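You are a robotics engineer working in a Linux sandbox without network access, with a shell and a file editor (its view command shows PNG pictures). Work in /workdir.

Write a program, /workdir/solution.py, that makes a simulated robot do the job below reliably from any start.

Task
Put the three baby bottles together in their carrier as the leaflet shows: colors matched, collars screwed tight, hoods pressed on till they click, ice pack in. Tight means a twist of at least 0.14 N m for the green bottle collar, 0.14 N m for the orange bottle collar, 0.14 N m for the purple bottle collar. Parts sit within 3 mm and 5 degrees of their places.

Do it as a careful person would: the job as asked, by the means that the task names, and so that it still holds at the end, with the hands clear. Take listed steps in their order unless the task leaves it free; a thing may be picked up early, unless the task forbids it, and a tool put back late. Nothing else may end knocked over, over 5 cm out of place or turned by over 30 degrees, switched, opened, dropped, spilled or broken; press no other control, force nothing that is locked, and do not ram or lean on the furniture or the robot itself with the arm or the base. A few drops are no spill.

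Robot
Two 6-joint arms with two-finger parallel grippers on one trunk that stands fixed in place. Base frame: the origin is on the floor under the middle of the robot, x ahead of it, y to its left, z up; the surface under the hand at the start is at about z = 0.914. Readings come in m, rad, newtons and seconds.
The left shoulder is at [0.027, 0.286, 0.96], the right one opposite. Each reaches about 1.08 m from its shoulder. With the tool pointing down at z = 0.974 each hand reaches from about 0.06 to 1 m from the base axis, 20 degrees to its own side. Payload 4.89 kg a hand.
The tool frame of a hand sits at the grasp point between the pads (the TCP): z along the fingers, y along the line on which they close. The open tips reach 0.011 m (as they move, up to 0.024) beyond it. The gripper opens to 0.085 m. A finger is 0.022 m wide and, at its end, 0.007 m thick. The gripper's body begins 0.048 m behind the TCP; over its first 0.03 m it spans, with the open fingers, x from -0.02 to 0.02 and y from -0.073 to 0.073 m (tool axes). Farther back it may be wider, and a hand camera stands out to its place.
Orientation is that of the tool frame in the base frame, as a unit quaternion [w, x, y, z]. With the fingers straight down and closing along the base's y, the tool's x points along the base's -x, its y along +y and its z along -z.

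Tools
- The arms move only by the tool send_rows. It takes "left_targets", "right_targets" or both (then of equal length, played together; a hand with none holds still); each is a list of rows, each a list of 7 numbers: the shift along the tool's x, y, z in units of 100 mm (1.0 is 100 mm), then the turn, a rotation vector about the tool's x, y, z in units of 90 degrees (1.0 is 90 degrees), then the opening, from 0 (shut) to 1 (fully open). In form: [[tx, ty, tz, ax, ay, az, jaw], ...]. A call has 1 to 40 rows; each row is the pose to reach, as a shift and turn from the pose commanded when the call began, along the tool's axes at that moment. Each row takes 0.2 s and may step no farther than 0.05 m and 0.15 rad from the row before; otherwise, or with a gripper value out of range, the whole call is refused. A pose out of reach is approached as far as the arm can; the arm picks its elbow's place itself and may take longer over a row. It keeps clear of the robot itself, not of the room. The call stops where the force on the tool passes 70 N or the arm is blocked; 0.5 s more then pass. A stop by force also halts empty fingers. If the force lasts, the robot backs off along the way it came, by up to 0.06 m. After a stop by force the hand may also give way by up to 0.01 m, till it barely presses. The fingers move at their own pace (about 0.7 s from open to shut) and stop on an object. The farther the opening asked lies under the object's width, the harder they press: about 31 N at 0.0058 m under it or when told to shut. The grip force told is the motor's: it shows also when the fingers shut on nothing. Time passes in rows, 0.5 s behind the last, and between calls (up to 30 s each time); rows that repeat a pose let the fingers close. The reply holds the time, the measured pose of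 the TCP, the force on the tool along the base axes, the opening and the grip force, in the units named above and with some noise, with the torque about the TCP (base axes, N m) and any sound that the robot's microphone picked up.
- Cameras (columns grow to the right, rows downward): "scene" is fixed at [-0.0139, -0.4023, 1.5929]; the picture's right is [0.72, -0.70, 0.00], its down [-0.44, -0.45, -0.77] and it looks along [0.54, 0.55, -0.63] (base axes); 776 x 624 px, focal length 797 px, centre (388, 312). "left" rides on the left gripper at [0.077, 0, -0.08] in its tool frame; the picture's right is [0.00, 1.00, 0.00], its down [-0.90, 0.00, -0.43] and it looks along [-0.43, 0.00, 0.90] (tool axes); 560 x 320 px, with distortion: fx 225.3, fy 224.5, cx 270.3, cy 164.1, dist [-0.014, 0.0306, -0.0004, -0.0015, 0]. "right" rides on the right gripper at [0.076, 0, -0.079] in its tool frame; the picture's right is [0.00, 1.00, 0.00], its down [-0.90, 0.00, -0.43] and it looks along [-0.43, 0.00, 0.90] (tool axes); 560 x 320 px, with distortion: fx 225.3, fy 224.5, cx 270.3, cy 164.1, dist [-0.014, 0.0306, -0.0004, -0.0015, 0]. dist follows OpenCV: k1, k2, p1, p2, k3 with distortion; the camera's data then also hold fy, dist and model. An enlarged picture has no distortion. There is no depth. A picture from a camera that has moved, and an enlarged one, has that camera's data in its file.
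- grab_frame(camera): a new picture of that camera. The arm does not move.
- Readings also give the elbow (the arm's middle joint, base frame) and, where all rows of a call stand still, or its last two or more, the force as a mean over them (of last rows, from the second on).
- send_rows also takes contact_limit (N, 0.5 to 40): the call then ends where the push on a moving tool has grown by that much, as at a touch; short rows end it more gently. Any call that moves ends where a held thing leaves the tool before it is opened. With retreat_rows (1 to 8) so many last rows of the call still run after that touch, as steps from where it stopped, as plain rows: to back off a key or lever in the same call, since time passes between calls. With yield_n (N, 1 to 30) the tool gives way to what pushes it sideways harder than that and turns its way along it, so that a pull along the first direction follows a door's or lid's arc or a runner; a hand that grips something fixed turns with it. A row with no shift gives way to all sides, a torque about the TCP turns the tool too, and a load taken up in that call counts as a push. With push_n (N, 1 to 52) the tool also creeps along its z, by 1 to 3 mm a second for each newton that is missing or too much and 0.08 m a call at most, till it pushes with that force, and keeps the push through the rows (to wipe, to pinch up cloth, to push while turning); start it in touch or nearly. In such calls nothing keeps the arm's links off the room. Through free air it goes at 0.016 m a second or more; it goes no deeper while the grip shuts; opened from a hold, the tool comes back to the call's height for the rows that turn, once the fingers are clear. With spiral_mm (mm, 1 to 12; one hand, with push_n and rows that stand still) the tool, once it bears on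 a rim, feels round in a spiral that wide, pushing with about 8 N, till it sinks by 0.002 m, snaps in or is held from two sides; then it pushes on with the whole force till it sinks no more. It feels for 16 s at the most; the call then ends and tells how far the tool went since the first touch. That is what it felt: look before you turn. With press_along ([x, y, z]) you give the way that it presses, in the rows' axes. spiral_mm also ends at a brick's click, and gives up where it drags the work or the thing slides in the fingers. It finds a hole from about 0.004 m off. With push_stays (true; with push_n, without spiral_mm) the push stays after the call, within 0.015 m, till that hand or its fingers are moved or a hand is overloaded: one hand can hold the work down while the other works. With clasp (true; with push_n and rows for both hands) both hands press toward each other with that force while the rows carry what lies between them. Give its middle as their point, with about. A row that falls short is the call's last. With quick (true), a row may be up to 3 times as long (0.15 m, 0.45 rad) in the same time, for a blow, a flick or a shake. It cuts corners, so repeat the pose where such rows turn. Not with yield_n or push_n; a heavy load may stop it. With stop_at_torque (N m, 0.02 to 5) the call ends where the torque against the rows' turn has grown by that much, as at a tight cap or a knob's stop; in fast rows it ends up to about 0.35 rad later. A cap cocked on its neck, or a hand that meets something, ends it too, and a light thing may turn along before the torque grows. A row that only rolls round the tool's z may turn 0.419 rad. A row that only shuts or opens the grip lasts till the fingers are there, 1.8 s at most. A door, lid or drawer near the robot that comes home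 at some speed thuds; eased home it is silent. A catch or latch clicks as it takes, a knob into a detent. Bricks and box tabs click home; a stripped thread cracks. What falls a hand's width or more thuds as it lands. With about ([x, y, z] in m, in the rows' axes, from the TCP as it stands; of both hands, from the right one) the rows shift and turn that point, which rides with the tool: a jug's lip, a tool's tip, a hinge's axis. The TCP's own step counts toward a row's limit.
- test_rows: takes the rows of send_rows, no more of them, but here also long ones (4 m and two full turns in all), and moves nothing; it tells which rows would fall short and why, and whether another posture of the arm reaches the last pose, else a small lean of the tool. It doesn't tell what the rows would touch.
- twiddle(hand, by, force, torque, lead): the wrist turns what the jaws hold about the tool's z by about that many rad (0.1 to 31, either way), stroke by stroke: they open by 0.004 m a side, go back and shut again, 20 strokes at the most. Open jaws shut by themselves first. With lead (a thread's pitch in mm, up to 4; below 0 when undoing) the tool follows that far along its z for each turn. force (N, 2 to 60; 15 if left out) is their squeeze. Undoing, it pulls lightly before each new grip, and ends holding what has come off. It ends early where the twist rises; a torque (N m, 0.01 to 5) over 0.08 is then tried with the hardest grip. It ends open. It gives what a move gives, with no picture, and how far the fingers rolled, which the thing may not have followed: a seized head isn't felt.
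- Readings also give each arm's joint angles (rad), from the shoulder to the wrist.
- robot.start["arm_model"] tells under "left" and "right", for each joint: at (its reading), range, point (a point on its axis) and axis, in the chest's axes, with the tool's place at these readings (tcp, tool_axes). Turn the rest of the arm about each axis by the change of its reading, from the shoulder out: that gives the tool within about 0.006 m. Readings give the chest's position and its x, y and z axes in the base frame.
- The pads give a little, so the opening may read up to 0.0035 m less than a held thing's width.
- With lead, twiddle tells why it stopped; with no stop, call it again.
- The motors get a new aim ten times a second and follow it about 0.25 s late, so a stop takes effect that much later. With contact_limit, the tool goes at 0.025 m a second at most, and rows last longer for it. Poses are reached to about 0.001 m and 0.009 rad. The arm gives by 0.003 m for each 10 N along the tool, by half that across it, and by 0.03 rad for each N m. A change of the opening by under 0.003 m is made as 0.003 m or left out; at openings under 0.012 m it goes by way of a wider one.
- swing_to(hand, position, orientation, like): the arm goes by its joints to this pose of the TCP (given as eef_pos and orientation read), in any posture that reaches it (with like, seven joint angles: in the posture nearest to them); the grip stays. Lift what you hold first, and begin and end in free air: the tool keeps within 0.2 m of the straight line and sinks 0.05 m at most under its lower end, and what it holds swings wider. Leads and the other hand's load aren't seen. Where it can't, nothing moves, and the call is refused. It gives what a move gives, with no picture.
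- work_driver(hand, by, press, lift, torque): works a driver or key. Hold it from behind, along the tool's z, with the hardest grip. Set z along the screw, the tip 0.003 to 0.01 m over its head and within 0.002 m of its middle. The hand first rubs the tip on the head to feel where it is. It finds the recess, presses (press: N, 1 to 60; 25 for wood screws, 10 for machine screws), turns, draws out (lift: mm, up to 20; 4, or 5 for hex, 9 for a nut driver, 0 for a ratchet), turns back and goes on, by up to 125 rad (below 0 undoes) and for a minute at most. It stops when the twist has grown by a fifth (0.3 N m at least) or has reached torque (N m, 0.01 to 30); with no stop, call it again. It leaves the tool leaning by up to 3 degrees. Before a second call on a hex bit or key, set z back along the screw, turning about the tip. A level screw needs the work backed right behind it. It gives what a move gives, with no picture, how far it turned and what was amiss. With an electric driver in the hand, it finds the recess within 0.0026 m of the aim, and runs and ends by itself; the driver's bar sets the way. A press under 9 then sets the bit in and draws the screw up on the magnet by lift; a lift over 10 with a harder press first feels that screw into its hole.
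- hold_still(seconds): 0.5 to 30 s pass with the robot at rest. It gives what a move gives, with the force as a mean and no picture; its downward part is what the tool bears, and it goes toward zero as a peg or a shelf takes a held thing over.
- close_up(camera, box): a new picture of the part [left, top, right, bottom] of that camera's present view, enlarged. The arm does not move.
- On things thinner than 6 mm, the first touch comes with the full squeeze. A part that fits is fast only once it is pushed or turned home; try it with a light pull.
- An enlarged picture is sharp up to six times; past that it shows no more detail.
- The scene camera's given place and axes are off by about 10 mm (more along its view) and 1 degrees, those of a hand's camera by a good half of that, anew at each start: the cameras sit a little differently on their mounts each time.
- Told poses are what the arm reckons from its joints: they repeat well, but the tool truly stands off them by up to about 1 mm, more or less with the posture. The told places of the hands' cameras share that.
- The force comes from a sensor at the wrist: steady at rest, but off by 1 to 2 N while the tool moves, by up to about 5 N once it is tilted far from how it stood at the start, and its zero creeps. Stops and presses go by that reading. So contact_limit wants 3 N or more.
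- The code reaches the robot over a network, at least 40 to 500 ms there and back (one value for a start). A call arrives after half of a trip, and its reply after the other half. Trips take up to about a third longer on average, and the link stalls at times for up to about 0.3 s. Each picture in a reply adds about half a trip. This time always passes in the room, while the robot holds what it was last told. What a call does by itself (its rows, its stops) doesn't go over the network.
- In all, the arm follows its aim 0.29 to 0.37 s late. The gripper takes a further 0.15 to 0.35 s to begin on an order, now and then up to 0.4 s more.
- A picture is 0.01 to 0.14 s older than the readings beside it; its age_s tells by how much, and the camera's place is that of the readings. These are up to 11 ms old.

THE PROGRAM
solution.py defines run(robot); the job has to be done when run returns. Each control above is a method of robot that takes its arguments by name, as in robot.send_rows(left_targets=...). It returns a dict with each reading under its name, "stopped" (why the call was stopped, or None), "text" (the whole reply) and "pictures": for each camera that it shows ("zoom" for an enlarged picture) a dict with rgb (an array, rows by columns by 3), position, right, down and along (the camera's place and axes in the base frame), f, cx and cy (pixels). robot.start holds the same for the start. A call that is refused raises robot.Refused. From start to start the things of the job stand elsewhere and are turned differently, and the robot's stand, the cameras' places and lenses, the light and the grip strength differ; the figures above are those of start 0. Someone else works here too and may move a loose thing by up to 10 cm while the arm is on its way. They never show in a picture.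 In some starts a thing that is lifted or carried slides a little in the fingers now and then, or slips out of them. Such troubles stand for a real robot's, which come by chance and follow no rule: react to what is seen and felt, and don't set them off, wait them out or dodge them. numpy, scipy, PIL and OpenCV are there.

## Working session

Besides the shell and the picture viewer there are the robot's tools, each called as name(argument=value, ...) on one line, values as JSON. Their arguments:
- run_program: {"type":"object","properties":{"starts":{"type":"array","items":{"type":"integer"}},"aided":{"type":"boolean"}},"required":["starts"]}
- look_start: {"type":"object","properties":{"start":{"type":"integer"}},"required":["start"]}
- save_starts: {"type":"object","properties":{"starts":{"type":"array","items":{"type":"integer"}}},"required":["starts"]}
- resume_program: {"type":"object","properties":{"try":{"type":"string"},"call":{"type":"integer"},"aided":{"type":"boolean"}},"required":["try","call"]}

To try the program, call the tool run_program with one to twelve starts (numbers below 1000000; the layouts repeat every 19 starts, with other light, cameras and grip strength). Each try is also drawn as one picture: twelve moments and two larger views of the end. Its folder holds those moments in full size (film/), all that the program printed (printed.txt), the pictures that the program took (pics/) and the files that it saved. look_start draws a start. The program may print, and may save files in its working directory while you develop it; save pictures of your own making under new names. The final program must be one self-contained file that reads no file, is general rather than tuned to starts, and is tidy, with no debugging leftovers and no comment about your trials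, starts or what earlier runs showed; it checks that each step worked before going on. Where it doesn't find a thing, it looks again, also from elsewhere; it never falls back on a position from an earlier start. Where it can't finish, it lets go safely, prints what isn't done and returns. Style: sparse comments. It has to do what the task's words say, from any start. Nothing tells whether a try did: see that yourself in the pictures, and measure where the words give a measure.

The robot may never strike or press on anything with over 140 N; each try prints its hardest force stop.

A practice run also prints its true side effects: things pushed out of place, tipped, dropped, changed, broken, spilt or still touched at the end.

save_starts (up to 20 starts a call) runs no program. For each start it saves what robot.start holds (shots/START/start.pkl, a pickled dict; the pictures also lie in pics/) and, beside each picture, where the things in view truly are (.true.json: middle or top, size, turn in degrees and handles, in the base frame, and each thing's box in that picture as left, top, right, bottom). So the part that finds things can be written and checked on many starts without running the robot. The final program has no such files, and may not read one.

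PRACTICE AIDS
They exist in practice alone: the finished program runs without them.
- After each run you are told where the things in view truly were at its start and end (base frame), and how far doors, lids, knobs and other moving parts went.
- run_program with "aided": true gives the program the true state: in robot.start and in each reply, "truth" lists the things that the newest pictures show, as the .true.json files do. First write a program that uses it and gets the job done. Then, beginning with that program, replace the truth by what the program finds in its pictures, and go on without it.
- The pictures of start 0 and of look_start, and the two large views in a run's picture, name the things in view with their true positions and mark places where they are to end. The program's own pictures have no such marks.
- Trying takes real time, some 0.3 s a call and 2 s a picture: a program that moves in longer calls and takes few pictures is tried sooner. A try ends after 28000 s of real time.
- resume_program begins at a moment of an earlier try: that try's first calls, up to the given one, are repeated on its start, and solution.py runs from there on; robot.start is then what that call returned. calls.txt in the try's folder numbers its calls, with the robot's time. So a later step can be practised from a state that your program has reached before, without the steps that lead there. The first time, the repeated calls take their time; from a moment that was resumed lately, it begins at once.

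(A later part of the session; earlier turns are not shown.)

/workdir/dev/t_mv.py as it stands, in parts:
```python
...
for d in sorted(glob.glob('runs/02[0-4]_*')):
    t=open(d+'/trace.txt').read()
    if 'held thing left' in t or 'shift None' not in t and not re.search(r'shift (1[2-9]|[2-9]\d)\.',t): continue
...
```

run_program(starts=[5,12,47,82,90,93,96,97,98,99,100,101], aided=true)

```text
start 5: the program ran to its end; ended at 1056 s after 657 calls; force stops 0; side effects: none; picture: runs/025_start5/film.png
truly, at the start (base frame, m): bottle carrier middle [0.529, 0.182, 0.932], turned -73.0 degrees; green travel bottle middle [0.513, 0.374, 0.969], turned -80.0 degrees; vent tube middle [0.534, 0.489, 0.977], turned -56.0 degrees; bottle nipple middle [0.461, 0.002, 0.934], turned -87.0 degrees; orange travel bottle middle [0.666, 0.319, 0.969], turned -88.0 degrees; vent tube middle [0.579, 0.52, 0.977], turned -56.0 degrees; bottle nipple middle [0.523, -0.007, 0.934], turned -106.0 degrees; purple travel bottle middle [0.391, 0.394, 0.969], turned -127.0 degrees; vent tube middle [0.625, 0.551, 0.977], turned -56.0 degrees; bottle nipple middle [0.666, -0.002, 0.934], turned -115.0 degrees; ice pack middle [0.399, 0.565, 0.951], turned -74.0 degrees; green bottle collar middle [0.623, -0.088, 0.924], turned -87.0 degrees; green bottle hood middle [0.522, -0.177, 0.937], turned -111.0 degrees; orange bottle collar middle [0.358, -0.008, 0.924], turned -104.0 degrees; orange bottle hood middle [0.662, -0.189, 0.937], turned -95.0 degrees; purple bottle collar middle [0.543, -0.099, 0.924], turned -69.0 degrees
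truly, at the end (base frame, m): bottle carrier middle [0.529, 0.182, 0.932], turned -73.0 degrees; green travel bottle middle [0.491, 0.251, 0.975], turned -32.0 degrees; vent tube middle [0.537, 0.103, 0.994], turned -48.0 degrees; orange travel bottle middle [0.513, 0.177, 0.975], turned -127.0 degrees; vent tube middle [0.512, 0.177, 0.994], turned -51.0 degrees; purple travel bottle middle [0.537, 0.103, 0.975], turned -119.0 degrees; ice pack middle [0.573, 0.195, 0.957], turned -73.0 degrees; green bottle collar middle [0.491, 0.251, 1.03], turned -76.0 degrees; green bottle hood middle [0.491, 0.251, 1.058], turned -91.0 degrees; orange bottle collar middle [0.513, 0.177, 1.03], turned -68.0 degrees; orange bottle hood middle [0.513, 0.177, 1.058], turned -123.0 degrees; purple bottle collar middle [0.537, 0.103, 1.03], turned -82.0 degrees; purple bottle hood middle [0.537, 0.103, 1.058], turned -95.0 degrees; vent drying stand middle [0.579, 0.52, 0.963], turned -56.0 degrees
real 1548 cpu 27 sim 1055.8 calls 657

start 12: the program ran to its end; ended at 1371 s after 767 calls; force stops 0; side effects: none; picture: runs/025_start12/film.png
truly, at the start (base frame, m): bottle carrier middle [0.567, 0.202, 0.932], turned -80.0 degrees; green travel bottle middle [0.537, 0.398, 0.969], turned -90.0 degrees; vent tube middle [0.509, 0.486, 0.977], turned -92.0 degrees; bottle nipple middle [0.406, -0.005, 0.934], turned -54.0 degrees; orange travel bottle middle [0.698, 0.385, 0.969], turned -102.0 degrees; vent tube middle [0.564, 0.484, 0.977], turned -92.0 degrees; bottle nipple middle [0.542, -0.001, 0.934], turned -88.0 degrees; purple travel bottle middle [0.43, 0.313, 0.969], turned -105.0 degrees; vent tube middle [0.619, 0.482, 0.977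], turned -92.0 degrees; bottle nipple middle [0.597, 0.008, 0.934], turned -85.0 degrees; ice pack middle [0.405, 0.544, 0.951], turned -78.0 degrees; green bottle collar middle [0.627, -0.118, 0.924], turned -102.0 degrees; green bottle hood middle [0.538, -0.179, 0.937], turned -113.0 degrees; orange bottle collar middle [0.34, -0.054, 0.924], turned -100.0 degrees; orange bottle hood middle [0.65, -0.206, 0.937], turned -83.0 degrees; purple bottle collar middle [0.556, -0.081, 0.924], turned -87.0 degrees
truly, at the end (base frame, m): bottle carrier middle [0.567, 0.202, 0.932], turned -80.0 degrees; green travel bottle middle [0.537, 0.275, 0.975], turned -78.0 degrees; orange travel bottle middle [0.55, 0.2, 0.975], turned -150.0 degrees; vent tube middle [0.563, 0.123, 0.994], turned -95.0 degrees; purple travel bottle middle [0.563, 0.123, 0.975], turned -109.0 degrees; vent tube middle [0.549, 0.2, 0.994], turned -93.0 degrees; ice pack middle [0.613, 0.209, 0.957], turned -80.0 degrees; green bottle collar middle [0.537, 0.275, 1.03], turned 17.0 degrees; green bottle hood middle [0.537, 0.275, 1.058], turned -103.0 degrees; orange bottle collar middle [0.55, 0.2, 1.03], turned -92.0 degrees; orange bottle hood middle [0.55, 0.2, 1.058], turned -73.0 degrees; purple bottle collar middle [0.563, 0.123, 1.03], turned -81.0 degrees; purple bottle hood middle [0.563, 0.123, 1.058], turned -101.0 degrees; vent drying stand middle [0.564, 0.484, 0.963], turned -92.0 degrees
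green collar: stopped in row 8 (left hand): the held thing left the tool; the commanded pose is now the measured one
real 1837 cpu 35 sim 1370.9 calls 767

start 47: the program ran to its end; ended at 1457 s after 822 calls; force stops 0; side effects: none; picture: runs/025_start47/film.png
truly, at the start (base frame, m): bottle carrier middle [0.536, 0.18, 0.932], turned -111.0 degrees; green travel bottle middle [0.516, 0.411, 0.969], turned -89.0 degrees; vent tube middle [0.623, 0.545, 0.977], turned -121.0 degrees; bottle nipple middle [0.342, 0.101, 0.934], turned -105.0 degrees; orange travel bottle middle [0.586, 0.378, 0.969], turned -95.0 degrees; vent tube middle [0.67, 0.517, 0.977], turned -121.0 degrees; bottle nipple middle [0.448, -0.043, 0.934], turned -102.0 degrees; purple travel bottle middle [0.372, 0.252, 0.969], turned -54.0 degrees; vent tube middle [0.718, 0.488, 0.977], turned -121.0 degrees; bottle nipple middle [0.578, -0.013, 0.934], turned -75.0 degrees; ice pack middle [0.517, 0.531, 0.951], turned -89.0 degrees; green bottle collar middle [0.629, -0.084, 0.924], turned -102.0 degrees; green bottle hood middle [0.528, -0.161, 0.937], turned -91.0 degrees; orange bottle collar middle [0.377, -0.018, 0.924], turned -107.0 degrees; orange bottle hood middle [0.638, -0.2, 0.937], turned -96.0 degrees; purple bottle collar middle [0.511, -0.09, 0.924], turned -75.0 degrees
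truly, at the end (base frame, m): bottle carrier middle [0.536, 0.18, 0.932], turned -111.0 degrees; green travel bottle middle [0.549, 0.26, 0.975], turned -163.0 degrees; vent tube middle [0.52, 0.187, 0.994], turned -153.0 degrees; orange travel bottle middle [0.52, 0.187, 0.975], turned -173.0 degrees; vent tube middle [0.548, 0.259, 0.994], turned -154.0 degrees; purple travel bottle middle [0.493, 0.114, 0.975], turned -82.0 degrees; vent tube middle [0.492, 0.114, 0.994], turned -164.0 degrees; ice pack middle [0.578, 0.163, 0.957], turned -111.0 degrees; green bottle collar middle [0.549, 0.26, 1.03], turned 22.0 degrees; green bottle hood middle [0.549, 0.26, 1.058], turned -121.0 degrees; orange bottle collar middle [0.52, 0.187, 1.03], turned -127.0 degrees; orange bottle hood middle [0.52, 0.187, 1.058], turned -117.0 degrees; purple bottle collar middle [0.493, 0.114, 1.03], turned -51.0 degrees; purple bottle hood middle [0.493, 0.114, 1.058], turned -87.0 degrees
green collar: stopped in row 7 (left hand): the held thing left the tool; the commanded pose is now the measured one
real 1900 cpu 37 sim 1457.2 calls 822

start 82: the program ran to its end; ended at 1680 s after 924 calls; force stops 0; side effects: tb ice on the floor; picture: runs/025_start82/film.png
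truly, at the start (base frame, m): bottle carrier middle [0.584, 0.177, 0.932], turned -76.0 degrees; green travel bottle middle [0.546, 0.423, 0.969], turned -75.0 degrees; vent tube middle [0.559, 0.516, 0.977], turned -89.0 degrees; bottle nipple middle [0.473, -0.036, 0.934], turned -84.0 degrees; orange travel bottle middle [0.647, 0.382, 0.969], turned -108.0 degrees; vent tube middle [0.614, 0.517, 0.977], turned -89.0 degrees; bottle nipple middle [0.532, -0.004, 0.934], turned -98.0 degrees; purple travel bottle middle [0.44, 0.356, 0.969], turned -114.0 degrees; vent tube middle [0.669, 0.518, 0.977], turned -89.0 degrees; bottle nipple middle [0.626, -0.006, 0.934], turned -86.0 degrees; ice pack middle [0.363, 0.394, 0.951], turned -93.0 degrees; green bottle collar middle [0.601, -0.074, 0.924], turned -69.0 degrees; green bottle hood middle [0.515, -0.157, 0.937], turned -95.0 degrees; orange bottle collar middle [0.376, -0.047, 0.924], turned -80.0 degrees; orange bottle hood middle [0.682, -0.116, 0.937], turned -125.0 degrees; purple bottle collar middle [0.444, -0.096, 0.924], turned -87.0 degrees
truly, at the end (base frame, m): bottle carrier middle [0.584, 0.177, 0.932], turned -76.0 degrees; green travel bottle middle [0.548, 0.248, 0.975], turned -114.0 degrees; vent tube middle [0.586, 0.1, 0.994], turned -87.0 degrees; orange travel bottle middle [0.568, 0.173, 0.975], turned -150.0 degrees; vent tube middle [0.568, 0.174, 0.994], turned -86.0 degrees; purple travel bottle middle [0.586, 0.099, 0.975], turned -113.0 degrees; vent tube middle [0.548, 0.248, 0.994], turned -76.0 degrees; ice pack middle [0.13, 0.319, 0.01], turned 177.0 degrees; green bottle collar middle [0.548, 0.248, 1.03], turned -52.0 degrees; green bottle hood middle [0.548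, 0.248, 1.058], turned -82.0 degrees; orange bottle collar middle [0.568, 0.173, 1.03], turned -112.0 degrees; orange bottle hood middle [0.568, 0.173, 1.058], turned -112.0 degrees; purple bottle collar middle [0.586, 0.099, 1.03], turned -75.0 degrees; purple bottle hood middle [0.586, 0.099, 1.058], turned -147.0 degrees; vent drying stand middle [0.614, 0.517, 0.963], turned -89.0 degrees
ice pack: stopped in row 8 (left hand): the held thing left the tool; the commanded pose is now the measured one
Not done: ice pack (the ice pack was not found)
real 2235 cpu 29 sim 1679.8 calls 924

start 90: the program ran to its end; ended at 1311 s after 701 calls; force stops 0; side effects: none; picture: runs/025_start90/film.png
truly, at the start (base frame, m): bottle carrier middle [0.537, 0.2, 0.932], turned -74.0 degrees; green travel bottle middle [0.535, 0.398, 0.969], turned -76.0 degrees; vent tube middle [0.594, 0.512, 0.977], turned -75.0 degrees; bottle nipple middle [0.342, 0.076, 0.934], turned -117.0 degrees; orange travel bottle middle [0.678, 0.393, 0.969], turned -65.0 degrees; vent tube middle [0.647, 0.526, 0.977], turned -75.0 degrees; bottle nipple middle [0.419, 0.008, 0.934], turned -84.0 degrees; purple travel bottle middle [0.447, 0.407, 0.969], turned -118.0 degrees; vent tube middle [0.7, 0.54, 0.977], turned -75.0 degrees; bottle nipple middle [0.619, -0.027, 0.934], turned -96.0 degrees; ice pack middle [0.377, 0.401, 0.951], turned -88.0 degrees; green bottle collar middle [0.644, -0.101, 0.924], turned -68.0 degrees; green bottle hood middle [0.511, -0.161, 0.937], turned -86.0 degrees; orange bottle collar middle [0.354, -0.006, 0.924], turned -113.0 degrees; orange bottle hood middle [0.668, -0.187, 0.937], turned -114.0 degrees; purple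 bottle collar middle [0.486, -0.078, 0.924], turned -81.0 degrees
truly, at the end (base frame, m): bottle carrier middle [0.537, 0.2, 0.932], turned -74.0 degrees; green travel bottle middle [0.501, 0.27, 0.975], turned -113.0 degrees; vent tube middle [0.543, 0.12, 0.994], turned -74.0 degrees; orange travel bottle middle [0.521, 0.195, 0.975], turned -118.0 degrees; vent tube middle [0.521, 0.195, 0.994], turned -85.0 degrees; purple travel bottle middle [0.543, 0.119, 0.975], turned -109.0 degrees; vent tube middle [0.501, 0.27, 0.994], turned -68.0 degrees; ice pack middle [0.58, 0.213, 0.957], turned -74.0 degrees; green bottle collar middle [0.501, 0.27, 1.03], turned -33.0 degrees; green bottle hood middle [0.501, 0.27, 1.058], turned -65.0 degrees; orange bottle collar middle [0.521, 0.195, 1.03], turned -122.0 degrees; orange bottle hood middle [0.521, 0.195, 1.058], turned -143.0 degrees; purple bottle collar middle [0.543, 0.119, 1.03], turned -55.0 degrees; purple bottle hood middle [0.543, 0.119, 1.058], turned -116.0 degrees
real 1825 cpu 27 sim 1310.5 calls 701

start 93: the program ran to its end; ended at 1285 s after 701 calls; force stops 0; side effects: none; picture: runs/025_start93/film.png
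truly, at the start (base frame, m): bottle carrier middle [0.472, 0.175, 0.932], turned -78.0 degrees; green travel bottle middle [0.52, 0.366, 0.969], turned -71.0 degrees; vent tube middle [0.5, 0.498, 0.977], turned -89.0 degrees; bottle nipple middle [0.434, -0.01, 0.934], turned -73.0 degrees; orange travel bottle middle [0.642, 0.311, 0.969], turned -74.0 degrees; vent tube middle [0.555, 0.499, 0.977], turned -89.0 degrees; bottle nipple middle [0.539, -0.023, 0.934], turned -103.0 degrees; purple travel bottle middle [0.428, 0.358, 0.969], turned -90.0 degrees; vent tube middle [0.61, 0.501, 0.977], turned -89.0 degrees; bottle nipple middle [0.613, -0.004, 0.934], turned -89.0 degrees; ice pack middle [0.369, 0.496, 0.951], turned -97.0 degrees; green bottle collar middle [0.603, -0.084, 0.924], turned -101.0 degrees; green bottle hood middle [0.519, -0.157, 0.937], turned -97.0 degrees; orange bottle collar middle [0.439, -0.113, 0.924], turned -85.0 degrees; orange bottle hood middle [0.728, -0.088, 0.937], turned -117.0 degrees; purple bottle collar middle [0.512, -0.092, 0.924], turned -84.0 degrees
truly, at the end (base frame, m): bottle carrier middle [0.472, 0.175, 0.932], turned -78.0 degrees; green travel bottle middle [0.438, 0.248, 0.975], turned -118.0 degrees; vent tube middle [0.471, 0.095, 0.994], turned -90.0 degrees; orange travel bottle middle [0.454, 0.171, 0.975], turned -120.0 degrees; vent tube middle [0.455, 0.171, 0.994], turned -92.0 degrees; purple travel bottle middle [0.472, 0.095, 0.975], turned -93.0 degrees; vent tube middle [0.438, 0.248, 0.994], turned -88.0 degrees; ice pack middle [0.516, 0.185, 0.957], turned -78.0 degrees; green bottle collar middle [0.438, 0.248, 1.03], turned -90.0 degrees; green bottle hood middle [0.438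, 0.248, 1.058], turned -92.0 degrees; orange bottle collar middle [0.454, 0.171, 1.03], turned -77.0 degrees; orange bottle hood middle [0.454, 0.171, 1.058], turned -150.0 degrees; purple bottle collar middle [0.472, 0.095, 1.03], turned -19.0 degrees; purple bottle hood middle [0.472, 0.095, 1.058], turned -124.0 degrees; vent drying stand middle [0.555, 0.499, 0.963], turned -89.0 degrees
green bottle: stopped in row 3 (left hand): the held thing left the tool; the commanded pose is now the measured one
real 1740 cpu 29 sim 1284.6 calls 701

start 96: the program ran to its end; ended at 1107 s after 701 calls; force stops 0; side effects: none; picture: runs/025_start96/film.png
truly, at the start (base frame, m): bottle carrier middle [0.512, 0.196, 0.932], turned -84.0 degrees; green travel bottle middle [0.535, 0.421, 0.969], turned -102.0 degrees; vent tube middle [0.565, 0.529, 0.977], turned -81.0 degrees; bottle nipple middle [0.445, 0.005, 0.934], turned -99.0 degrees; orange travel bottle middle [0.645, 0.427, 0.969], turned -95.0 degrees; vent tube middle [0.619, 0.537, 0.977], turned -81.0 degrees; bottle nipple middle [0.512, -0.051, 0.934], turned -109.0 degrees; purple travel bottle middle [0.371, 0.392, 0.969], turned -77.0 degrees; vent tube middle [0.674, 0.545, 0.977], turned -81.0 degrees; bottle nipple middle [0.569, -0.029, 0.934], turned -78.0 degrees; ice pack middle [0.468, 0.499, 0.951], turned -93.0 degrees; green bottle collar middle [0.611, -0.113, 0.924], turned -60.0 degrees; green bottle hood middle [0.538, -0.189, 0.937], turned -76.0 degrees; orange bottle collar middle [0.366, -0.047, 0.924], turned -60.0 degrees; orange bottle hood middle [0.7, -0.141, 0.937], turned -96.0 degrees; purple bottle collar middle [0.444, -0.108, 0.924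], turned -101.0 degrees
truly, at the end (base frame, m): bottle carrier middle [0.512, 0.196, 0.932], turned -84.0 degrees; green travel bottle middle [0.489, 0.271, 0.975], turned -157.0 degrees; vent tube middle [0.501, 0.115, 0.994], turned -95.0 degrees; orange travel bottle middle [0.496, 0.193, 0.975], turned -145.0 degrees; vent tube middle [0.495, 0.193, 0.994], turned -86.0 degrees; purple travel bottle middle [0.502, 0.115, 0.975], turned -90.0 degrees; vent tube middle [0.489, 0.27, 0.994], turned -89.0 degrees; ice pack middle [0.557, 0.2, 0.957], turned -84.0 degrees; green bottle collar middle [0.489, 0.271, 1.03], turned -62.0 degrees; green bottle hood middle [0.489, 0.271, 1.058], turned -69.0 degrees; orange bottle collar middle [0.496, 0.193, 1.03], turned -63.0 degrees; orange bottle hood middle [0.496, 0.193, 1.058], turned -136.0 degrees; purple bottle collar middle [0.502, 0.115, 1.03], turned -107.0 degrees; purple bottle hood middle [0.502, 0.115, 1.058], turned -49.0 degrees; vent drying stand middle [0.619, 0.537, 0.963], turned -81.0 degrees
real 1544 cpu 29 sim 1107.2 calls 701

start 97: the program ran to its end; ended at 1171 s after 665 calls; force stops 0; side effects: none; picture: runs/025_start97/film.png
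truly, at the start (base frame, m): bottle carrier middle [0.503, 0.172, 0.932], turned -79.0 degrees; green travel bottle middle [0.532, 0.395, 0.969], turned -77.0 degrees; vent tube middle [0.499, 0.536, 0.977], turned -111.0 degrees; bottle nipple middle [0.338, 0.124, 0.934], turned -128.0 degrees; orange travel bottle middle [0.667, 0.354, 0.969], turned -74.0 degrees; vent tube middle [0.55, 0.516, 0.977], turned -111.0 degrees; bottle nipple middle [0.541, -0.002, 0.934], turned -119.0 degrees; purple travel bottle middle [0.412, 0.355, 0.969], turned -84.0 degrees; vent tube middle [0.602, 0.497, 0.977], turned -111.0 degrees; bottle nipple middle [0.622, -0.035, 0.934], turned -102.0 degrees; ice pack middle [0.415, 0.558, 0.951], turned -99.0 degrees; green bottle collar middle [0.605, -0.113, 0.924], turned -94.0 degrees; green bottle hood middle [0.508, -0.203, 0.937], turned -72.0 degrees; orange bottle collar middle [0.457, -0.087, 0.924], turned -99.0 degrees; orange bottle hood middle [0.598, -0.212, 0.937], turned -83.0 degrees; purple bottle collar middle [0.529, -0.088, 0.924], turned -104.0 degrees
truly, at the end (base frame, m): bottle carrier middle [0.503, 0.172, 0.932], turned -79.0 degrees; green travel bottle middle [0.471, 0.246, 0.975], turned -125.0 degrees; vent tube middle [0.501, 0.091, 0.994], turned -114.0 degrees; orange travel bottle middle [0.485, 0.168, 0.975], turned -122.0 degrees; vent tube middle [0.485, 0.168, 0.994], turned -113.0 degrees; purple travel bottle middle [0.501, 0.091, 0.975], turned -87.0 degrees; vent tube middle [0.471, 0.247, 0.994], turned -116.0 degrees; ice pack middle [0.547, 0.181, 0.957], turned -78.0 degrees; green bottle collar middle [0.471, 0.246, 1.03], turned -89.0 degrees; green bottle hood middle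 [0.471, 0.246, 1.058], turned -64.0 degrees; orange bottle collar middle [0.485, 0.168, 1.03], turned -92.0 degrees; orange bottle hood middle [0.485, 0.168, 1.058], turned -72.0 degrees; purple bottle collar middle [0.501, 0.091, 1.03], turned -99.0 degrees; purple bottle hood middle [0.501, 0.091, 1.058], turned -100.0 degrees; vent drying stand middle [0.55, 0.516, 0.963], turned -111.0 degrees
real 1662 cpu 26 sim 1171.3 calls 665

start 98: the program ran to its end; ended at 1252 s after 689 calls; force stops 0; side effects: none; picture: runs/025_start98/film.png
truly, at the start (base frame, m): bottle carrier middle [0.506, 0.194, 0.932], turned -112.0 degrees; green travel bottle middle [0.527, 0.387, 0.969], turned -91.0 degrees; vent tube middle [0.616, 0.493, 0.977], turned -100.0 degrees; bottle nipple middle [0.453, -0.023, 0.934], turned -117.0 degrees; orange travel bottle middle [0.672, 0.367, 0.969], turned -70.0 degrees; vent tube middle [0.671, 0.484, 0.977], turned -100.0 degrees; bottle nipple middle [0.536, -0.041, 0.934], turned -63.0 degrees; purple travel bottle middle [0.444, 0.403, 0.969], turned -125.0 degrees; vent tube middle [0.725, 0.475, 0.977], turned -100.0 degrees; bottle nipple middle [0.626, -0.027, 0.934], turned -94.0 degrees; ice pack middle [0.476, 0.522, 0.951], turned -121.0 degrees; green bottle collar middle [0.646, -0.09, 0.924], turned -83.0 degrees; green bottle hood middle [0.512, -0.217, 0.937], turned -107.0 degrees; orange bottle collar middle [0.41, -0.117, 0.924], turned -83.0 degrees; orange bottle hood middle [0.665, -0.206, 0.937], turned -101.0 degrees; purple bottle collar middle [0.522, -0.134, 0.924], turned -101.0 degrees
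truly, at the end (base frame, m): bottle carrier middle [0.506, 0.194, 0.932], turned -112.0 degrees; green travel bottle middle [0.52, 0.273, 0.975], turned -78.0 degrees; vent tube middle [0.491, 0.2, 0.994], turned -135.0 degrees; orange travel bottle middle [0.491, 0.2, 0.975], turned -150.0 degrees; vent tube middle [0.46, 0.128, 0.994], turned -131.0 degrees; purple travel bottle middle [0.46, 0.129, 0.975], turned -155.0 degrees; ice pack middle [0.547, 0.176, 0.957], turned -112.0 degrees; green bottle hood middle [0.52, 0.273, 1.058], turned -129.0 degrees; orange bottle collar middle [0.491, 0.2, 1.03], turned -107.0 degrees; orange bottle hood middle [0.491, 0.2, 1.058], turned -125.0 degrees; purple bottle collar middle [0.46, 0.129, 1.03], turned -158.0 degrees; purple bottle hood middle [0.46, 0.129, 1.058], turned -113.0 degrees
real 1803 cpu 27 sim 1251.6 calls 689

start 99: the program ran to its end; ended at 1163 s after 743 calls; force stops 0; side effects: none; picture: runs/025_start99/film.png
truly, at the start (base frame, m): bottle carrier middle [0.523, 0.18, 0.932], turned -83.0 degrees; green travel bottle middle [0.547, 0.383, 0.969], turned -110.0 degrees; vent tube middle [0.493, 0.495, 0.977], turned -56.0 degrees; bottle nipple middle [0.439, -0.037, 0.934], turned -68.0 degrees; orange travel bottle middle [0.725, 0.369, 0.969], turned -90.0 degrees; vent tube middle [0.539, 0.526, 0.977], turned -56.0 degrees; bottle nipple middle [0.513, 0.01, 0.934], turned -93.0 degrees; purple travel bottle middle [0.393, 0.305, 0.969], turned -103.0 degrees; vent tube middle [0.584, 0.557, 0.977], turned -56.0 degrees; bottle nipple middle [0.626, -0.021, 0.934], turned -93.0 degrees; ice pack middle [0.375, 0.548, 0.951], turned -87.0 degrees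; green bottle collar middle [0.673, -0.089, 0.924], turned -90.0 degrees; green bottle hood middle [0.512, -0.197, 0.937], turned -107.0 degrees; orange bottle collar middle [0.348, -0.016, 0.924], turned -65.0 degrees; orange bottle hood middle [0.696, -0.194, 0.937], turned -121.0 degrees; purple bottle collar middle [0.582, -0.081, 0.924], turned -81.0 degrees
truly, at the end (base frame, m): bottle carrier middle [0.523, 0.18, 0.932], turned -83.0 degrees; green travel bottle middle [0.496, 0.256, 0.975], turned -157.0 degrees; vent tube middle [0.516, 0.102, 0.994], turned -63.0 degrees; orange travel bottle middle [0.505, 0.177, 0.975], turned -143.0 degrees; vent tube middle [0.505, 0.176, 0.994], turned -60.0 degrees; purple travel bottle middle [0.516, 0.102, 0.975], turned -109.0 degrees; ice pack middle [0.568, 0.186, 0.957], turned -83.0 degrees; green bottle collar middle [0.496, 0.256, 1.03], turned -81.0 degrees; green bottle hood middle [0.496, 0.256, 1.058], turned -100.0 degrees; orange bottle collar middle [0.505, 0.177, 1.03], turned -62.0 degrees; orange bottle hood middle [0.505, 0.177, 1.058], turned -159.0 degrees; purple bottle collar middle [0.516, 0.102, 1.03], turned -76.0 degrees; purple bottle hood middle [0.516, 0.102, 1.058], turned -72.0 degrees; vent drying stand middle [0.539, 0.526, 0.963], turned -56.0 degrees
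real 1765 cpu 28 sim 1162.7 calls 743

start 100: the program ran to its end; ended at 1191 s after 697 calls; force stops 0; side effects: none; picture: runs/025_start100/film.png
truly, at the start (base frame, m): bottle carrier middle [0.529, 0.182, 0.932], turned -73.0 degrees; green travel bottle middle [0.513, 0.374, 0.969], turned -80.0 degrees; vent tube middle [0.534, 0.489, 0.977], turned -56.0 degrees; bottle nipple middle [0.461, 0.002, 0.934], turned -87.0 degrees; orange travel bottle middle [0.666, 0.319, 0.969], turned -88.0 degrees; vent tube middle [0.579, 0.52, 0.977], turned -56.0 degrees; bottle nipple middle [0.523, -0.007, 0.934], turned -106.0 degrees; purple travel bottle middle [0.391, 0.394, 0.969], turned -127.0 degrees; vent tube middle [0.625, 0.551, 0.977], turned -56.0 degrees; bottle nipple middle [0.666, -0.002, 0.934], turned -115.0 degrees; ice pack middle [0.399, 0.565, 0.951], turned -74.0 degrees; green bottle collar middle [0.623, -0.088, 0.924], turned -87.0 degrees; green bottle hood middle [0.522, -0.177, 0.937], turned -111.0 degrees; orange bottle collar middle [0.358, -0.008, 0.924], turned -104.0 degrees; orange bottle hood middle [0.662, -0.189, 0.937], turned -95.0 degrees; purple bottle collar middle [0.543, -0.099, 0.924], turned -69.0 degrees
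truly, at the end (base frame, m): bottle carrier middle [0.529, 0.182, 0.932], turned -73.0 degrees; green travel bottle middle [0.49, 0.252, 0.975], turned -138.0 degrees; vent tube middle [0.535, 0.103, 0.994], turned -53.0 degrees; orange travel bottle middle [0.512, 0.178, 0.975], turned -127.0 degrees; purple travel bottle middle [0.535, 0.103, 0.975], turned -126.0 degrees; vent tube middle [0.511, 0.178, 0.994], turned -51.0 degrees; ice pack middle [0.572, 0.194, 0.957], turned -73.0 degrees; green bottle collar middle [0.49, 0.252, 1.03], turned -77.0 degrees; green bottle hood middle [0.49, 0.252, 1.058], turned -94.0 degrees; orange bottle collar middle [0.512, 0.178, 1.03], turned -57.0 degrees; orange bottle hood middle [0.512, 0.178, 1.058], turned -123.0 degrees; purple bottle collar middle [0.535, 0.103, 1.03], turned -89.0 degrees; purple bottle hood middle [0.535, 0.103, 1.058], turned -140.0 degrees; vent drying stand middle [0.579, 0.52, 0.963], turned -56.0 degrees
ice pack: the ice pack did not stay in its place
real 1646 cpu 32 sim 1190.5 calls 697

start 101: the program ran to its end; ended at 1188 s after 697 calls; force stops 0; side effects: none; picture: runs/025_start101/film.png
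truly, at the start (base frame, m): bottle carrier middle [0.584, 0.177, 0.932], turned -76.0 degrees; green travel bottle middle [0.546, 0.423, 0.969], turned -75.0 degrees; vent tube middle [0.559, 0.516, 0.977], turned -89.0 degrees; bottle nipple middle [0.473, -0.036, 0.934], turned -84.0 degrees; orange travel bottle middle [0.647, 0.382, 0.969], turned -108.0 degrees; vent tube middle [0.614, 0.517, 0.977], turned -89.0 degrees; bottle nipple middle [0.532, -0.004, 0.934], turned -98.0 degrees; purple travel bottle middle [0.44, 0.356, 0.969], turned -114.0 degrees; vent tube middle [0.669, 0.518, 0.977], turned -89.0 degrees; bottle nipple middle [0.626, -0.006, 0.934], turned -86.0 degrees; ice pack middle [0.363, 0.394, 0.951], turned -93.0 degrees; green bottle collar middle [0.601, -0.074, 0.924], turned -69.0 degrees; green bottle hood middle [0.515, -0.157, 0.937], turned -95.0 degrees; orange bottle collar middle [0.376, -0.047, 0.924], turned -80.0 degrees; orange bottle hood middle [0.682, -0.116, 0.937], turned -125.0 degrees; purple bottle collar middle [0.444, -0.096, 0.924], turned -87.0 degrees
truly, at the end (base frame, m): bottle carrier middle [0.584, 0.177, 0.932], turned -76.0 degrees; green travel bottle middle [0.549, 0.249, 0.975], turned -112.0 degrees; vent tube middle [0.585, 0.097, 0.994], turned -90.0 degrees; orange travel bottle middle [0.565, 0.174, 0.975], turned -154.0 degrees; vent tube middle [0.565, 0.173, 0.994], turned -90.0 degrees; purple travel bottle middle [0.585, 0.097, 0.975], turned -115.0 degrees; vent tube middle [0.549, 0.249, 0.994], turned -84.0 degrees; ice pack middle [0.626, 0.189, 0.957], turned -76.0 degrees; green bottle collar middle [0.549, 0.249, 1.03], turned -68.0 degrees; green bottle hood middle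 [0.549, 0.249, 1.058], turned -82.0 degrees; orange bottle collar middle [0.565, 0.174, 1.03], turned -103.0 degrees; orange bottle hood middle [0.565, 0.174, 1.058], turned -111.0 degrees; purple bottle collar middle [0.585, 0.097, 1.03], turned -71.0 degrees; purple bottle hood middle [0.585, 0.097, 1.058], turned -147.0 degrees; vent drying stand middle [0.614, 0.517, 0.963], turned -89.0 degrees
green collar: stopped in row 8 (left hand): the held thing left the tool; the commanded pose is now the measured one
real 1607 cpu 28 sim 1188.1 calls 697
```

```bash
cd /workdir; python dev/odd.py 025 14
```

```text
== 025_start100
  117.2 #71 take orange bottle left gap 0.0519 25.7 yaw 0.01 lean 1
  359.2 #239 follow orange nipple shift None 0.84 err [33. 62.4 0.3] tt 0
  380.4 #254 identify orange nipple True [427.1 -60.2 934.3] tilt 0 score 0.87 err [-0.9 -0.2 0.3] tt 0
  1163.0 #680 TROUBLE in confirm the ice pack did not stay in its place
  1184.9 #695 identify ice pack True [573.9 192.9 957.9] tilt 3 score 0.83 err [ 1.9 -1.1 0.9] tt 0
  tq [.07,.19,.19,.21,.22,.24,.24,.25,.26] [.15,.17,.18,.17,.19,.21,.22,.22,.24,.25,.26] [.16,.15,.18,.2,.2,.19,.22,.23,.23,.07,.21,.27]
== 025_start101
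  229.3 #154 take orange vent left gap 0.0156 13.0 yaw -0.00 lean 1
  447.8 #300 ! send_rows rows<go<move stopped in row 8 (left hand): the held thing left the tool ['heard: thud']
  478.0 #318 identify green collar True [600.4 -72.8 924.2] tilt 0 score 0.85 err [-0.6 0.2 0.2] tt 0
  506.9 #330 take green collar left gap 0.0448 19.7 yaw -0.01 lean 1
  523.0 #342 lower short 4.6 yaw 0.00 F [ 0.4 -0.9 0.6] <green collar
  1046.1 #605 take orange hood right gap 0.0428 13.1 yaw -0.00 lean 1
  tq [.15,.17,.18,.19,.21] [.16,.15,.18,.18,.18,.18,.19,.21,.23] [.13,.15,.15,.17,.17,.2]
== 025_start12
  155.8 #99 take green bottle left gap 0.052 32.6 yaw -1.05 lean 1
  450.8 #294 ! send_rows rows<go<move stopped in row 8 (left hand): the held thing left the tool ['heard: thud']
  481.3 #312 identify green collar True [ 622.8 -120.5 924.3] tilt 180 score 0.75
  509.6 #323 take green collar left gap 0.0444 28.3 yaw 0.00 lean 30
  512.5 #328 mh [-1.3 -1. 16.5] pitch 147.2 0.78 err [-1.1 -0.5 1.8] tt 180 <green collar
  521.7 #334 mh [-0.7 -0. 16.5] pitch 147.2 0.61 err [-1.6 -0.4 0.9] tt 93 <green collar
  529.4 #338 set_down [ 598.8 -6.5 1017. ] lean 57
  557.7 #354 identify green collar True [612.9 -5.7 936.5] tilt 90 score 0.88 err [-1.1 0.3 -0.5] tt 90
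  587.6 #369 take green collar left gap 0.044 25.0 yaw -2.64 lean 5
  591.4 #374 mh [-2.5 0.2 7.9] pitch 85.0 0.77 err [-1.4 -1.2 0.4] tt 90 <green collar
  603.8 #380 mh [1.8 0.6 7.9] pitch 85.0 0.64 err [-1.2 -0. 2.6] tt 17 <green collar
  611.3 #384 set_down [ 400.6 128.2 1003.4] lean 68
  639.0 #400 identify green collar True [402. 123.6 924.2] tilt 0 score 0.85 err [-1. 0.6 0.2] tt 0
  tq [.1,.1,.12,.02,.01,.19,.19,.19,.23,.24] [.19,.19,.2] [.15,.17,.18,.18,.2,.18,.23]
== 025_start47
  326.6 #214 follow green nipple shift None 0.86 err [-81.2 -1.7 0.3] tt 0
  354.8 #230 identify green nipple True [529.4 -40.9 934.3] tilt 0 score 0.88 err [1.4 0.1 0.3] tt 0
  527.9 #336 ! send_rows rows<go<move stopped in row 7 (left hand): the held thing left the tool []
  559.3 #354 identify green collar True [582.9 -82.2 924.3] tilt 180 score 0.84 err [-0.1 0.8 0.3] tt 180
  593.0 #368 take green collar left gap 0.0445 28.1 yaw 0.26 lean 25
  595.9 #372 mh [ 0.2 0.4 18.4] pitch 155.0 0.76 err [-0.2 0.2 -0.5] tt 180 <green collar
  605.3 #378 mh [ 1.8 0.2 18.4] pitch 155.0 0.89 err [-1.1 -0. -0.7] tt 90 <green collar
  609.1 #380 lower short 3.8 yaw -1.99 F [ 1.1 -1.2 1.1] <green collar
  612.5 #382 set_down [ 567.7 -12.4 1016.5] lean 65
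  643.2 #401 identify green collar True [583.3 -1.1 936.5] tilt 90 score 0.88 err [ 0.3 0.9 -0.5] tt 90
  672.2 #413 take green collar left gap 0.0441 20.8 yaw -2.34 lean 25
  676.1 #417 mh [-8.1 0.2 10.6] pitch 65.0 0.68 err [-0.2 -0.8 1.1] tt 90 <green collar
  688.7 #423 mh [-10.3 1.1 11. ] pitch 81.5 0.78 err [-0. -4.3 -2.3] tt 4 <green collar
  692.1 #425 lower short 18.0 yaw 2.46 F [0.1 1.5 1.4] <green collar
  tq [.15,.15,.17,.19,.2,.2,.21] [.14,.14,.16,.17,.16,.18,.18,.2,.21] [.16,.18,.18,.18,.19,.2,.2,.23]
== 025_start5
  84.5 #56 lower short 25.7 yaw 0.00 F [-0.4 -0.3 -0.7] <purple bottle
  109.5 #72 take orange bottle left gap 0.052 30.9 yaw 0.01 lean 1
  tq [.15,.18,.17,.19,.21,.23] [.1,.13,.12,.11,.02,.04,.03,.03,.03,.03,.04,.04,.02,.03,.03,.03,.02,.06,.15,.27] [.14,.15,.17,.16,.18,.17,.19,.21]
== 025_start82
  192.9 #112 lower short 28.1 yaw -0.79 F [0.2 0.6 0.7] <green bottle
  194.3 #113 lower short 28.3 yaw -0.79 F [-0.6 0.9 1.5] <green bottle
  201.5 #114 ! send_rows rows<insert<install stopped in row 3 (left hand): it sank and bears again, or is held from two sides ['the left tool went since the first touch: [0
  424.9 #244 take orange nipple right gap 0.0248 41.4 yaw 0.25 lean 1
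  520.8 #299 take green collar left gap 0.0443 41.3 yaw 0.00 lean 1
  1374.3 #743 ! send_rows rows<go<move stopped in row 8 (left hand): the held thing left the tool ['heard: thud']
  1376.6 #744 ! hold_still let_go<install<<module> None ['heard: thud']
  1402.6 #760 identify ice pack False False False
  1428.4 #775 identify ice pack False False False
  1453.7 #788 identify ice pack False False False
  1478.0 #803 identify ice pack False False False
  1502.5 #818 identify ice pack False False False
  1526.8 #833 identify ice pack False False False
  1552.8 #849 identify ice pack False False False
  tq [.04,.02,.05,.01,.02,.03,.02,.02,.01,.02,.0,.03,.05,.02,.05,.02,.01,.03,.02,.02,.02,.04,.01,.02,.0,.03,.02,.03,.03,.01,.02,.01,.02,.02,.02,.01,.04,.02,.03,.03,.02,.03,.02,.03,.03,.01,.03,.01,.03,.03,.02,.0,.03,.06,.0,.01,.04,.01,.02,.02,.01,.0,.01,.03,.03,.02,.01,.03,.02,.03,.02,.02,.04,.02,.02,.02,.03,.04,.02,.02,.03,.06,.08,.09,.12,.12,.15,.17,.16,.15,.17,.18,.15,.16,.2] [.14,.13,.15,.17,.19,.18,.19,.21] [.03,.04,.04,.11,.13,.15,.18,.19,.03,.21,.23]
== 025_start90
  439.6 #269 follow purple nipple shift None 0.84 err [-56.8 45.2 0.3] tt 0
  460.6 #281 identify purple nipple True [401.6 29.2 934.3] tilt 0 score 0.88 err [ 1.6 -0.8 0.3] tt 0
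  1298.3 #694 lower short 4.2 yaw -1.57 F [ 0.7 -0.6 -0.5] <ice pack
  tq [.15,.17,.2,.19,.22,.22] [.11,.13,.13,.15,.16,.17,.16,.2,.19,.2,.21,.03,.04,.04,.05,.05,.03,.05,.04,.08,.34] [.11,.12,.13,.03,.04,.14,.18,.2,.21,.2,.21,.23,.25]
== 025_start93
  170.0 #102 ! send_rows rows<go<move stopped in row 3 (left hand): the held thing left the tool []
  196.4 #119 identify green bottle True [520.9 366.5 969.2] tilt 0 score 0.47 err [-1.1 -0.5 0.3] tt 0
  232.3 #143 lower short 28.5 yaw -0.79 F [ 0.4 0. -0.3] <green bottle
  233.6 #144 lower short 28.0 yaw -0.79 F [0.7 0.2 0.3] <green bottle
  241.4 #145 ! send_rows rows<insert<install stopped in row 3 (left hand): it sank and bears again, or is held from two sides ['the left tool went since the first touch: [-
  tq [.13,.14,.14,.16,.16,.18,.19,.19,.22] [.11,.12,.13,.15,.14,.15,.16,.19,.2,.2,.21] [.14,.14,.15,.17,.17,.19,.11,.21,.22]
== 025_start96
  315.2 #229 follow orange nipple shift None 0.80 err [ 11.8 -47.9 0.3] tt 0
  334.1 #244 identify orange nipple True [498.3 6.1 934.3] tilt 0 score 0.86 err [-0.7 -0.9 0.3] tt 0
  tq [.07,.1,.11,.12,.12,.14,.15,.16,.17,.18,.19,.19,.21] [.01,.02,.02,.0,.02,.01,.01,.0,.22,.23] [.12,.12,.14,.15,.16,.18,.18,.18,.2]
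== 025_start97
  166.4 #109 lower short 25.7 yaw -0.78 F [-0.3 0.1 0.8] <green bottle
  167.7 #110 lower short 25.5 yaw -0.78 F [-0.3 0.1 0.9] <green bottle
  175.3 #111 ! send_rows rows<insert<install stopped in row 3 (left hand): it sank and bears again, or is held from two sides ['the left tool went since the first touch: [-
  283.1 #183 take purple vent left gap 0.0152 20.4 yaw -0.00 lean 1
  tq [.09,.11,.12,.14,.14,.16,.16,.16,.18,.19,.2] [.1,.12,.13,.13,.15,.16,.17,.18,.19] [.1,.11,.12,.14,.15,.16,.17,.17,.18,.2]
== 025_start98
  484.5 #298 take green collar left gap 0.0443 18.4 yaw 0.01 lean 1
  1212.8 #666 take ice pack left gap 0.02 17.9 yaw 1.03 lean 1
  tq [.09,.1,.11,.12,.14,.14,.15,.01,.02,.02,.02,.02,.02,.02,.02,.01,.1,.22] [.09,.1,.12,.13,.14,.14,.16,.16,.17,.17,.18] [.14,.15,.15,.15,.17,.0,.0,.0,.02,.0,.01,.03,.23]
== 025_start99
  539.1 #356 take orange collar right gap 0.0448 23.4 yaw -0.00 lean 1
  1048.5 #672 lower short 3.2 yaw -0.78 F [ 0.7 -0.4 0.1] <orange hood
  tq [.07,.09,.1,.11,.12,.13,.14,.16,.17] [.06,.09,.09,.11,.11,.13,.14,.14,.14,.16,.18] [.0,.0,.0,.02,-.01,-.01,-.02,-.02,.0,.0,-.02,.0,-.01,-.01,-.01,.01,.0,.01,-.01,-.02,-.01,-.02,-.01,-.02,-.02,-.01,.0,-.01,-.02,-.01,-.01,-.01,.0,.0,.0,.02,.02,-.01,.0,-.01,-.02,.01,-.02,-.01,-.01,-.01,-.01,.0,.0,-.01,-.02,.0,-.02,-.01,.0,-.01,-.01,-.01,-.01,-.02,-.02,-.01,.01,.03,.06,.06,.07,.08,.07,.09,.1,.1,.11,.13,.13,.16]
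```

```bash
cd /workdir && for r in 020 021 022 023 024 025; do echo $r $(cat runs/$r*/trace.txt | grep -c "take .* bottle") $(cat runs/$r*/trace.txt | grep -cE "lower short (2[0-9]|3[0-9])"); done; grep -B7 -A3 -E "lower short (2[0-9]|3[0-9])" runs/025_start{5,82,93,97}/trace.txt | cut -c1-200 | sed 's/runs.025_start//; s/trace.txt//' | grep -v "^--" | head -60
```

```text
020 30 2
021 40 8
022 27 4
023 41 11
024 40 7
025 37 7
5/-  46.5 #33 survey c0.71 b0.68 b0.48 b0.63 v0.90 v0.91 v0.92 n0.73 n0.84 n0.88 c0.86 c0.89 c0.84 h0.89 h0.87 h0.91 i0.88
5/-  61.2 #37 follow purple bottle shift 0.3 0.62 err [1.8 0.1 0.3] true tilt 0
5/-  68.9 #42 follow purple bottle shift 0.2 0.66 err [2.  0.1 0.3] true tilt 0
5/-  71.4 #43 take purple bottle left gap 0.0516 30.8 yaw -0.01 lean 0
5/-  73.7 #47 measure_hold [ 0.4 -0.2 21.2] pitch -0.0 0.73 err [ 1.6 -0.5  0.7] true tilt 0
5/-  77.8 #50 measure_hold [ 0.3 -0.4 21.2] pitch -0.0 0.49 err [1.7 0.1 1. ] true tilt 1
5/-  79.3 #52 measure_hold [ 0.  -0.4 21.2] pitch -0.0 0.49 err [ 1.8 -0.2  0.3] true tilt 0
5/:  84.5 #56 lower short 25.7 yaw 0.00 F [-0.4 -0.3 -0.7]
5/-  87.0 #57 lower short 0.4 yaw -0.01 F [0.4 0.7 1.3]
5/-  91.1 #61 confirm purple bottle err [1.1 0.2 0.3] true tilt 0
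5/-  99.2 #66 follow orange bottle shift 0.8 0.57 err [1.8 0.  0.3] true tilt 0
82/- 154.0 #87 confirm orange bottle err [-1.2 -0.3  0.3] true tilt 0
82/- 163.8 #92 follow green bottle shift 0.6 0.48 err [-0.6 -1.1  0.3] true tilt 0
82/- 173.2 #97 follow green bottle shift 0.0 0.49 err [-0.5 -1.1  0.3] true tilt 0
82/- 176.3 #98 take green bottle left gap 0.05 33.5 yaw -0.01 lean 0
82/- 179.8 #103 measure_hold [-0.  -0.5 21.3] pitch -0.0 0.57 err [-0.2 -0.7  0.2] true tilt 0
82/- 184.0 #106 measure_hold [ 1.2 -0.6 21.3] pitch -0.0 0.45 err [-1.6  0.2  2.8] true tilt 0
82/- 186.3 #108 measure_hold [ 1.2 -0.7 21.3] pitch -0.0 0.47 err [-1.9 -0.4  2.9] true tilt 0
82/: 192.9 #112 lower short 28.1 yaw -0.79 F [0.2 0.6 0.7]
82/: 194.3 #113 lower short 28.3 yaw -0.79 F [-0.6  0.9  1.5]
82/- 201.5 #114    ! send_rows rows<insert<install stopped in row 3 (left hand): it sank and bears again, or is held from two sides; the commanded pose is now the measured one [
82/- 202.9 #115 lower short 2.3 yaw -0.81 F [ 0.4 -0.2  0.7]
82/- 209.2 #119 confirm green bottle err [ 0.2 -0.7  0.3] true tilt 0
93/- 196.4 #119 identify green bottle True [520.9 366.5 969.2] tilt 0 score 0.47 err [-1.1 -0.5  0.3] true tilt 0
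93/- 205.3 #123 follow green bottle shift 0.2 0.60 err [-0.9 -0.6  0.3] true tilt 0
93/- 214.2 #128 follow green bottle shift 0.4 0.56 err [-0.5 -0.4  0.3] true tilt 0
93/- 216.8 #129 take green bottle left gap 0.0504 18.4 yaw -0.00 lean 0
93/- 220.2 #134 measure_hold [-0.1  0.1 21.2] pitch 0.0 0.61 err [-0.8 -0.5 -0.1] true tilt 0
93/- 224.1 #137 measure_hold [ 1.2 -0.4 21.2] pitch -0.0 0.48 err [-1.7  0.5  2.8] true tilt 0
93/- 226.2 #139 measure_hold [ 1.3 -0.4 21.2] pitch 0.0 0.47 err [-2.3  0.5  2.9] true tilt 1
93/: 232.3 #143 lower short 28.5 yaw -0.79 F [ 0.4  0.  -0.3]
93/: 233.6 #144 lower short 28.0 yaw -0.79 F [0.7 0.2 0.3]
93/- 241.4 #145    ! send_rows rows<insert<install stopped in row 3 (left hand): it sank and bears again, or is held from two sides; the commanded pose is now the measured one [
93/- 242.7 #146 lower short 2.5 yaw -0.80 F [ 0.8 -0.3  0.3]
93/- 248.8 #150 confirm green bottle err [-1.3 -0.3  0.3] true tilt 0
97/- 132.7 #84 confirm orange bottle err [ 0.5 -0.1  0.3] true tilt 0
97/- 141.4 #89 follow green bottle shift 0.5 0.53 err [ 0.2 -1.   0.3] true tilt 0
97/- 150.0 #94 follow green bottle shift 0.1 0.49 err [ 0.3 -1.   0.3] true tilt 0
97/- 152.2 #95 take green bottle left gap 0.0504 18.9 yaw 0.00 lean 0
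97/- 155.0 #100 measure_hold [ 0.4 -1.  21. ] pitch -0.0 0.51 err [-0.  -0.8  0.7] true tilt 0
97/- 158.7 #103 measure_hold [-0.4 -0.5 21. ] pitch -0.0 0.46 err [ 1.1 -0.9  0.4] true tilt 1
97/- 160.6 #105 measure_hold [-0.3 -0.5 21. ] pitch -0.0 0.45 err [ 0.3 -1.1  0.2] true tilt 0
97/: 166.4 #109 lower short 25.7 yaw -0.78 F [-0.3  0.1  0.8]
97/: 167.7 #110 lower short 25.5 yaw -0.78 F [-0.3  0.1  0.9]
97/- 175.3 #111    ! send_rows rows<insert<install stopped in row 3 (left hand): it sank and bears again, or is held from two sides; the commanded pose is now the measured one [
97/- 176.5 #112 lower short -0.5 yaw -0.78 F [-0.5 -0.2  1.1]
97/- 182.4 #116 confirm green bottle err [ 1.5 -0.1  0.3] true tilt 0
```

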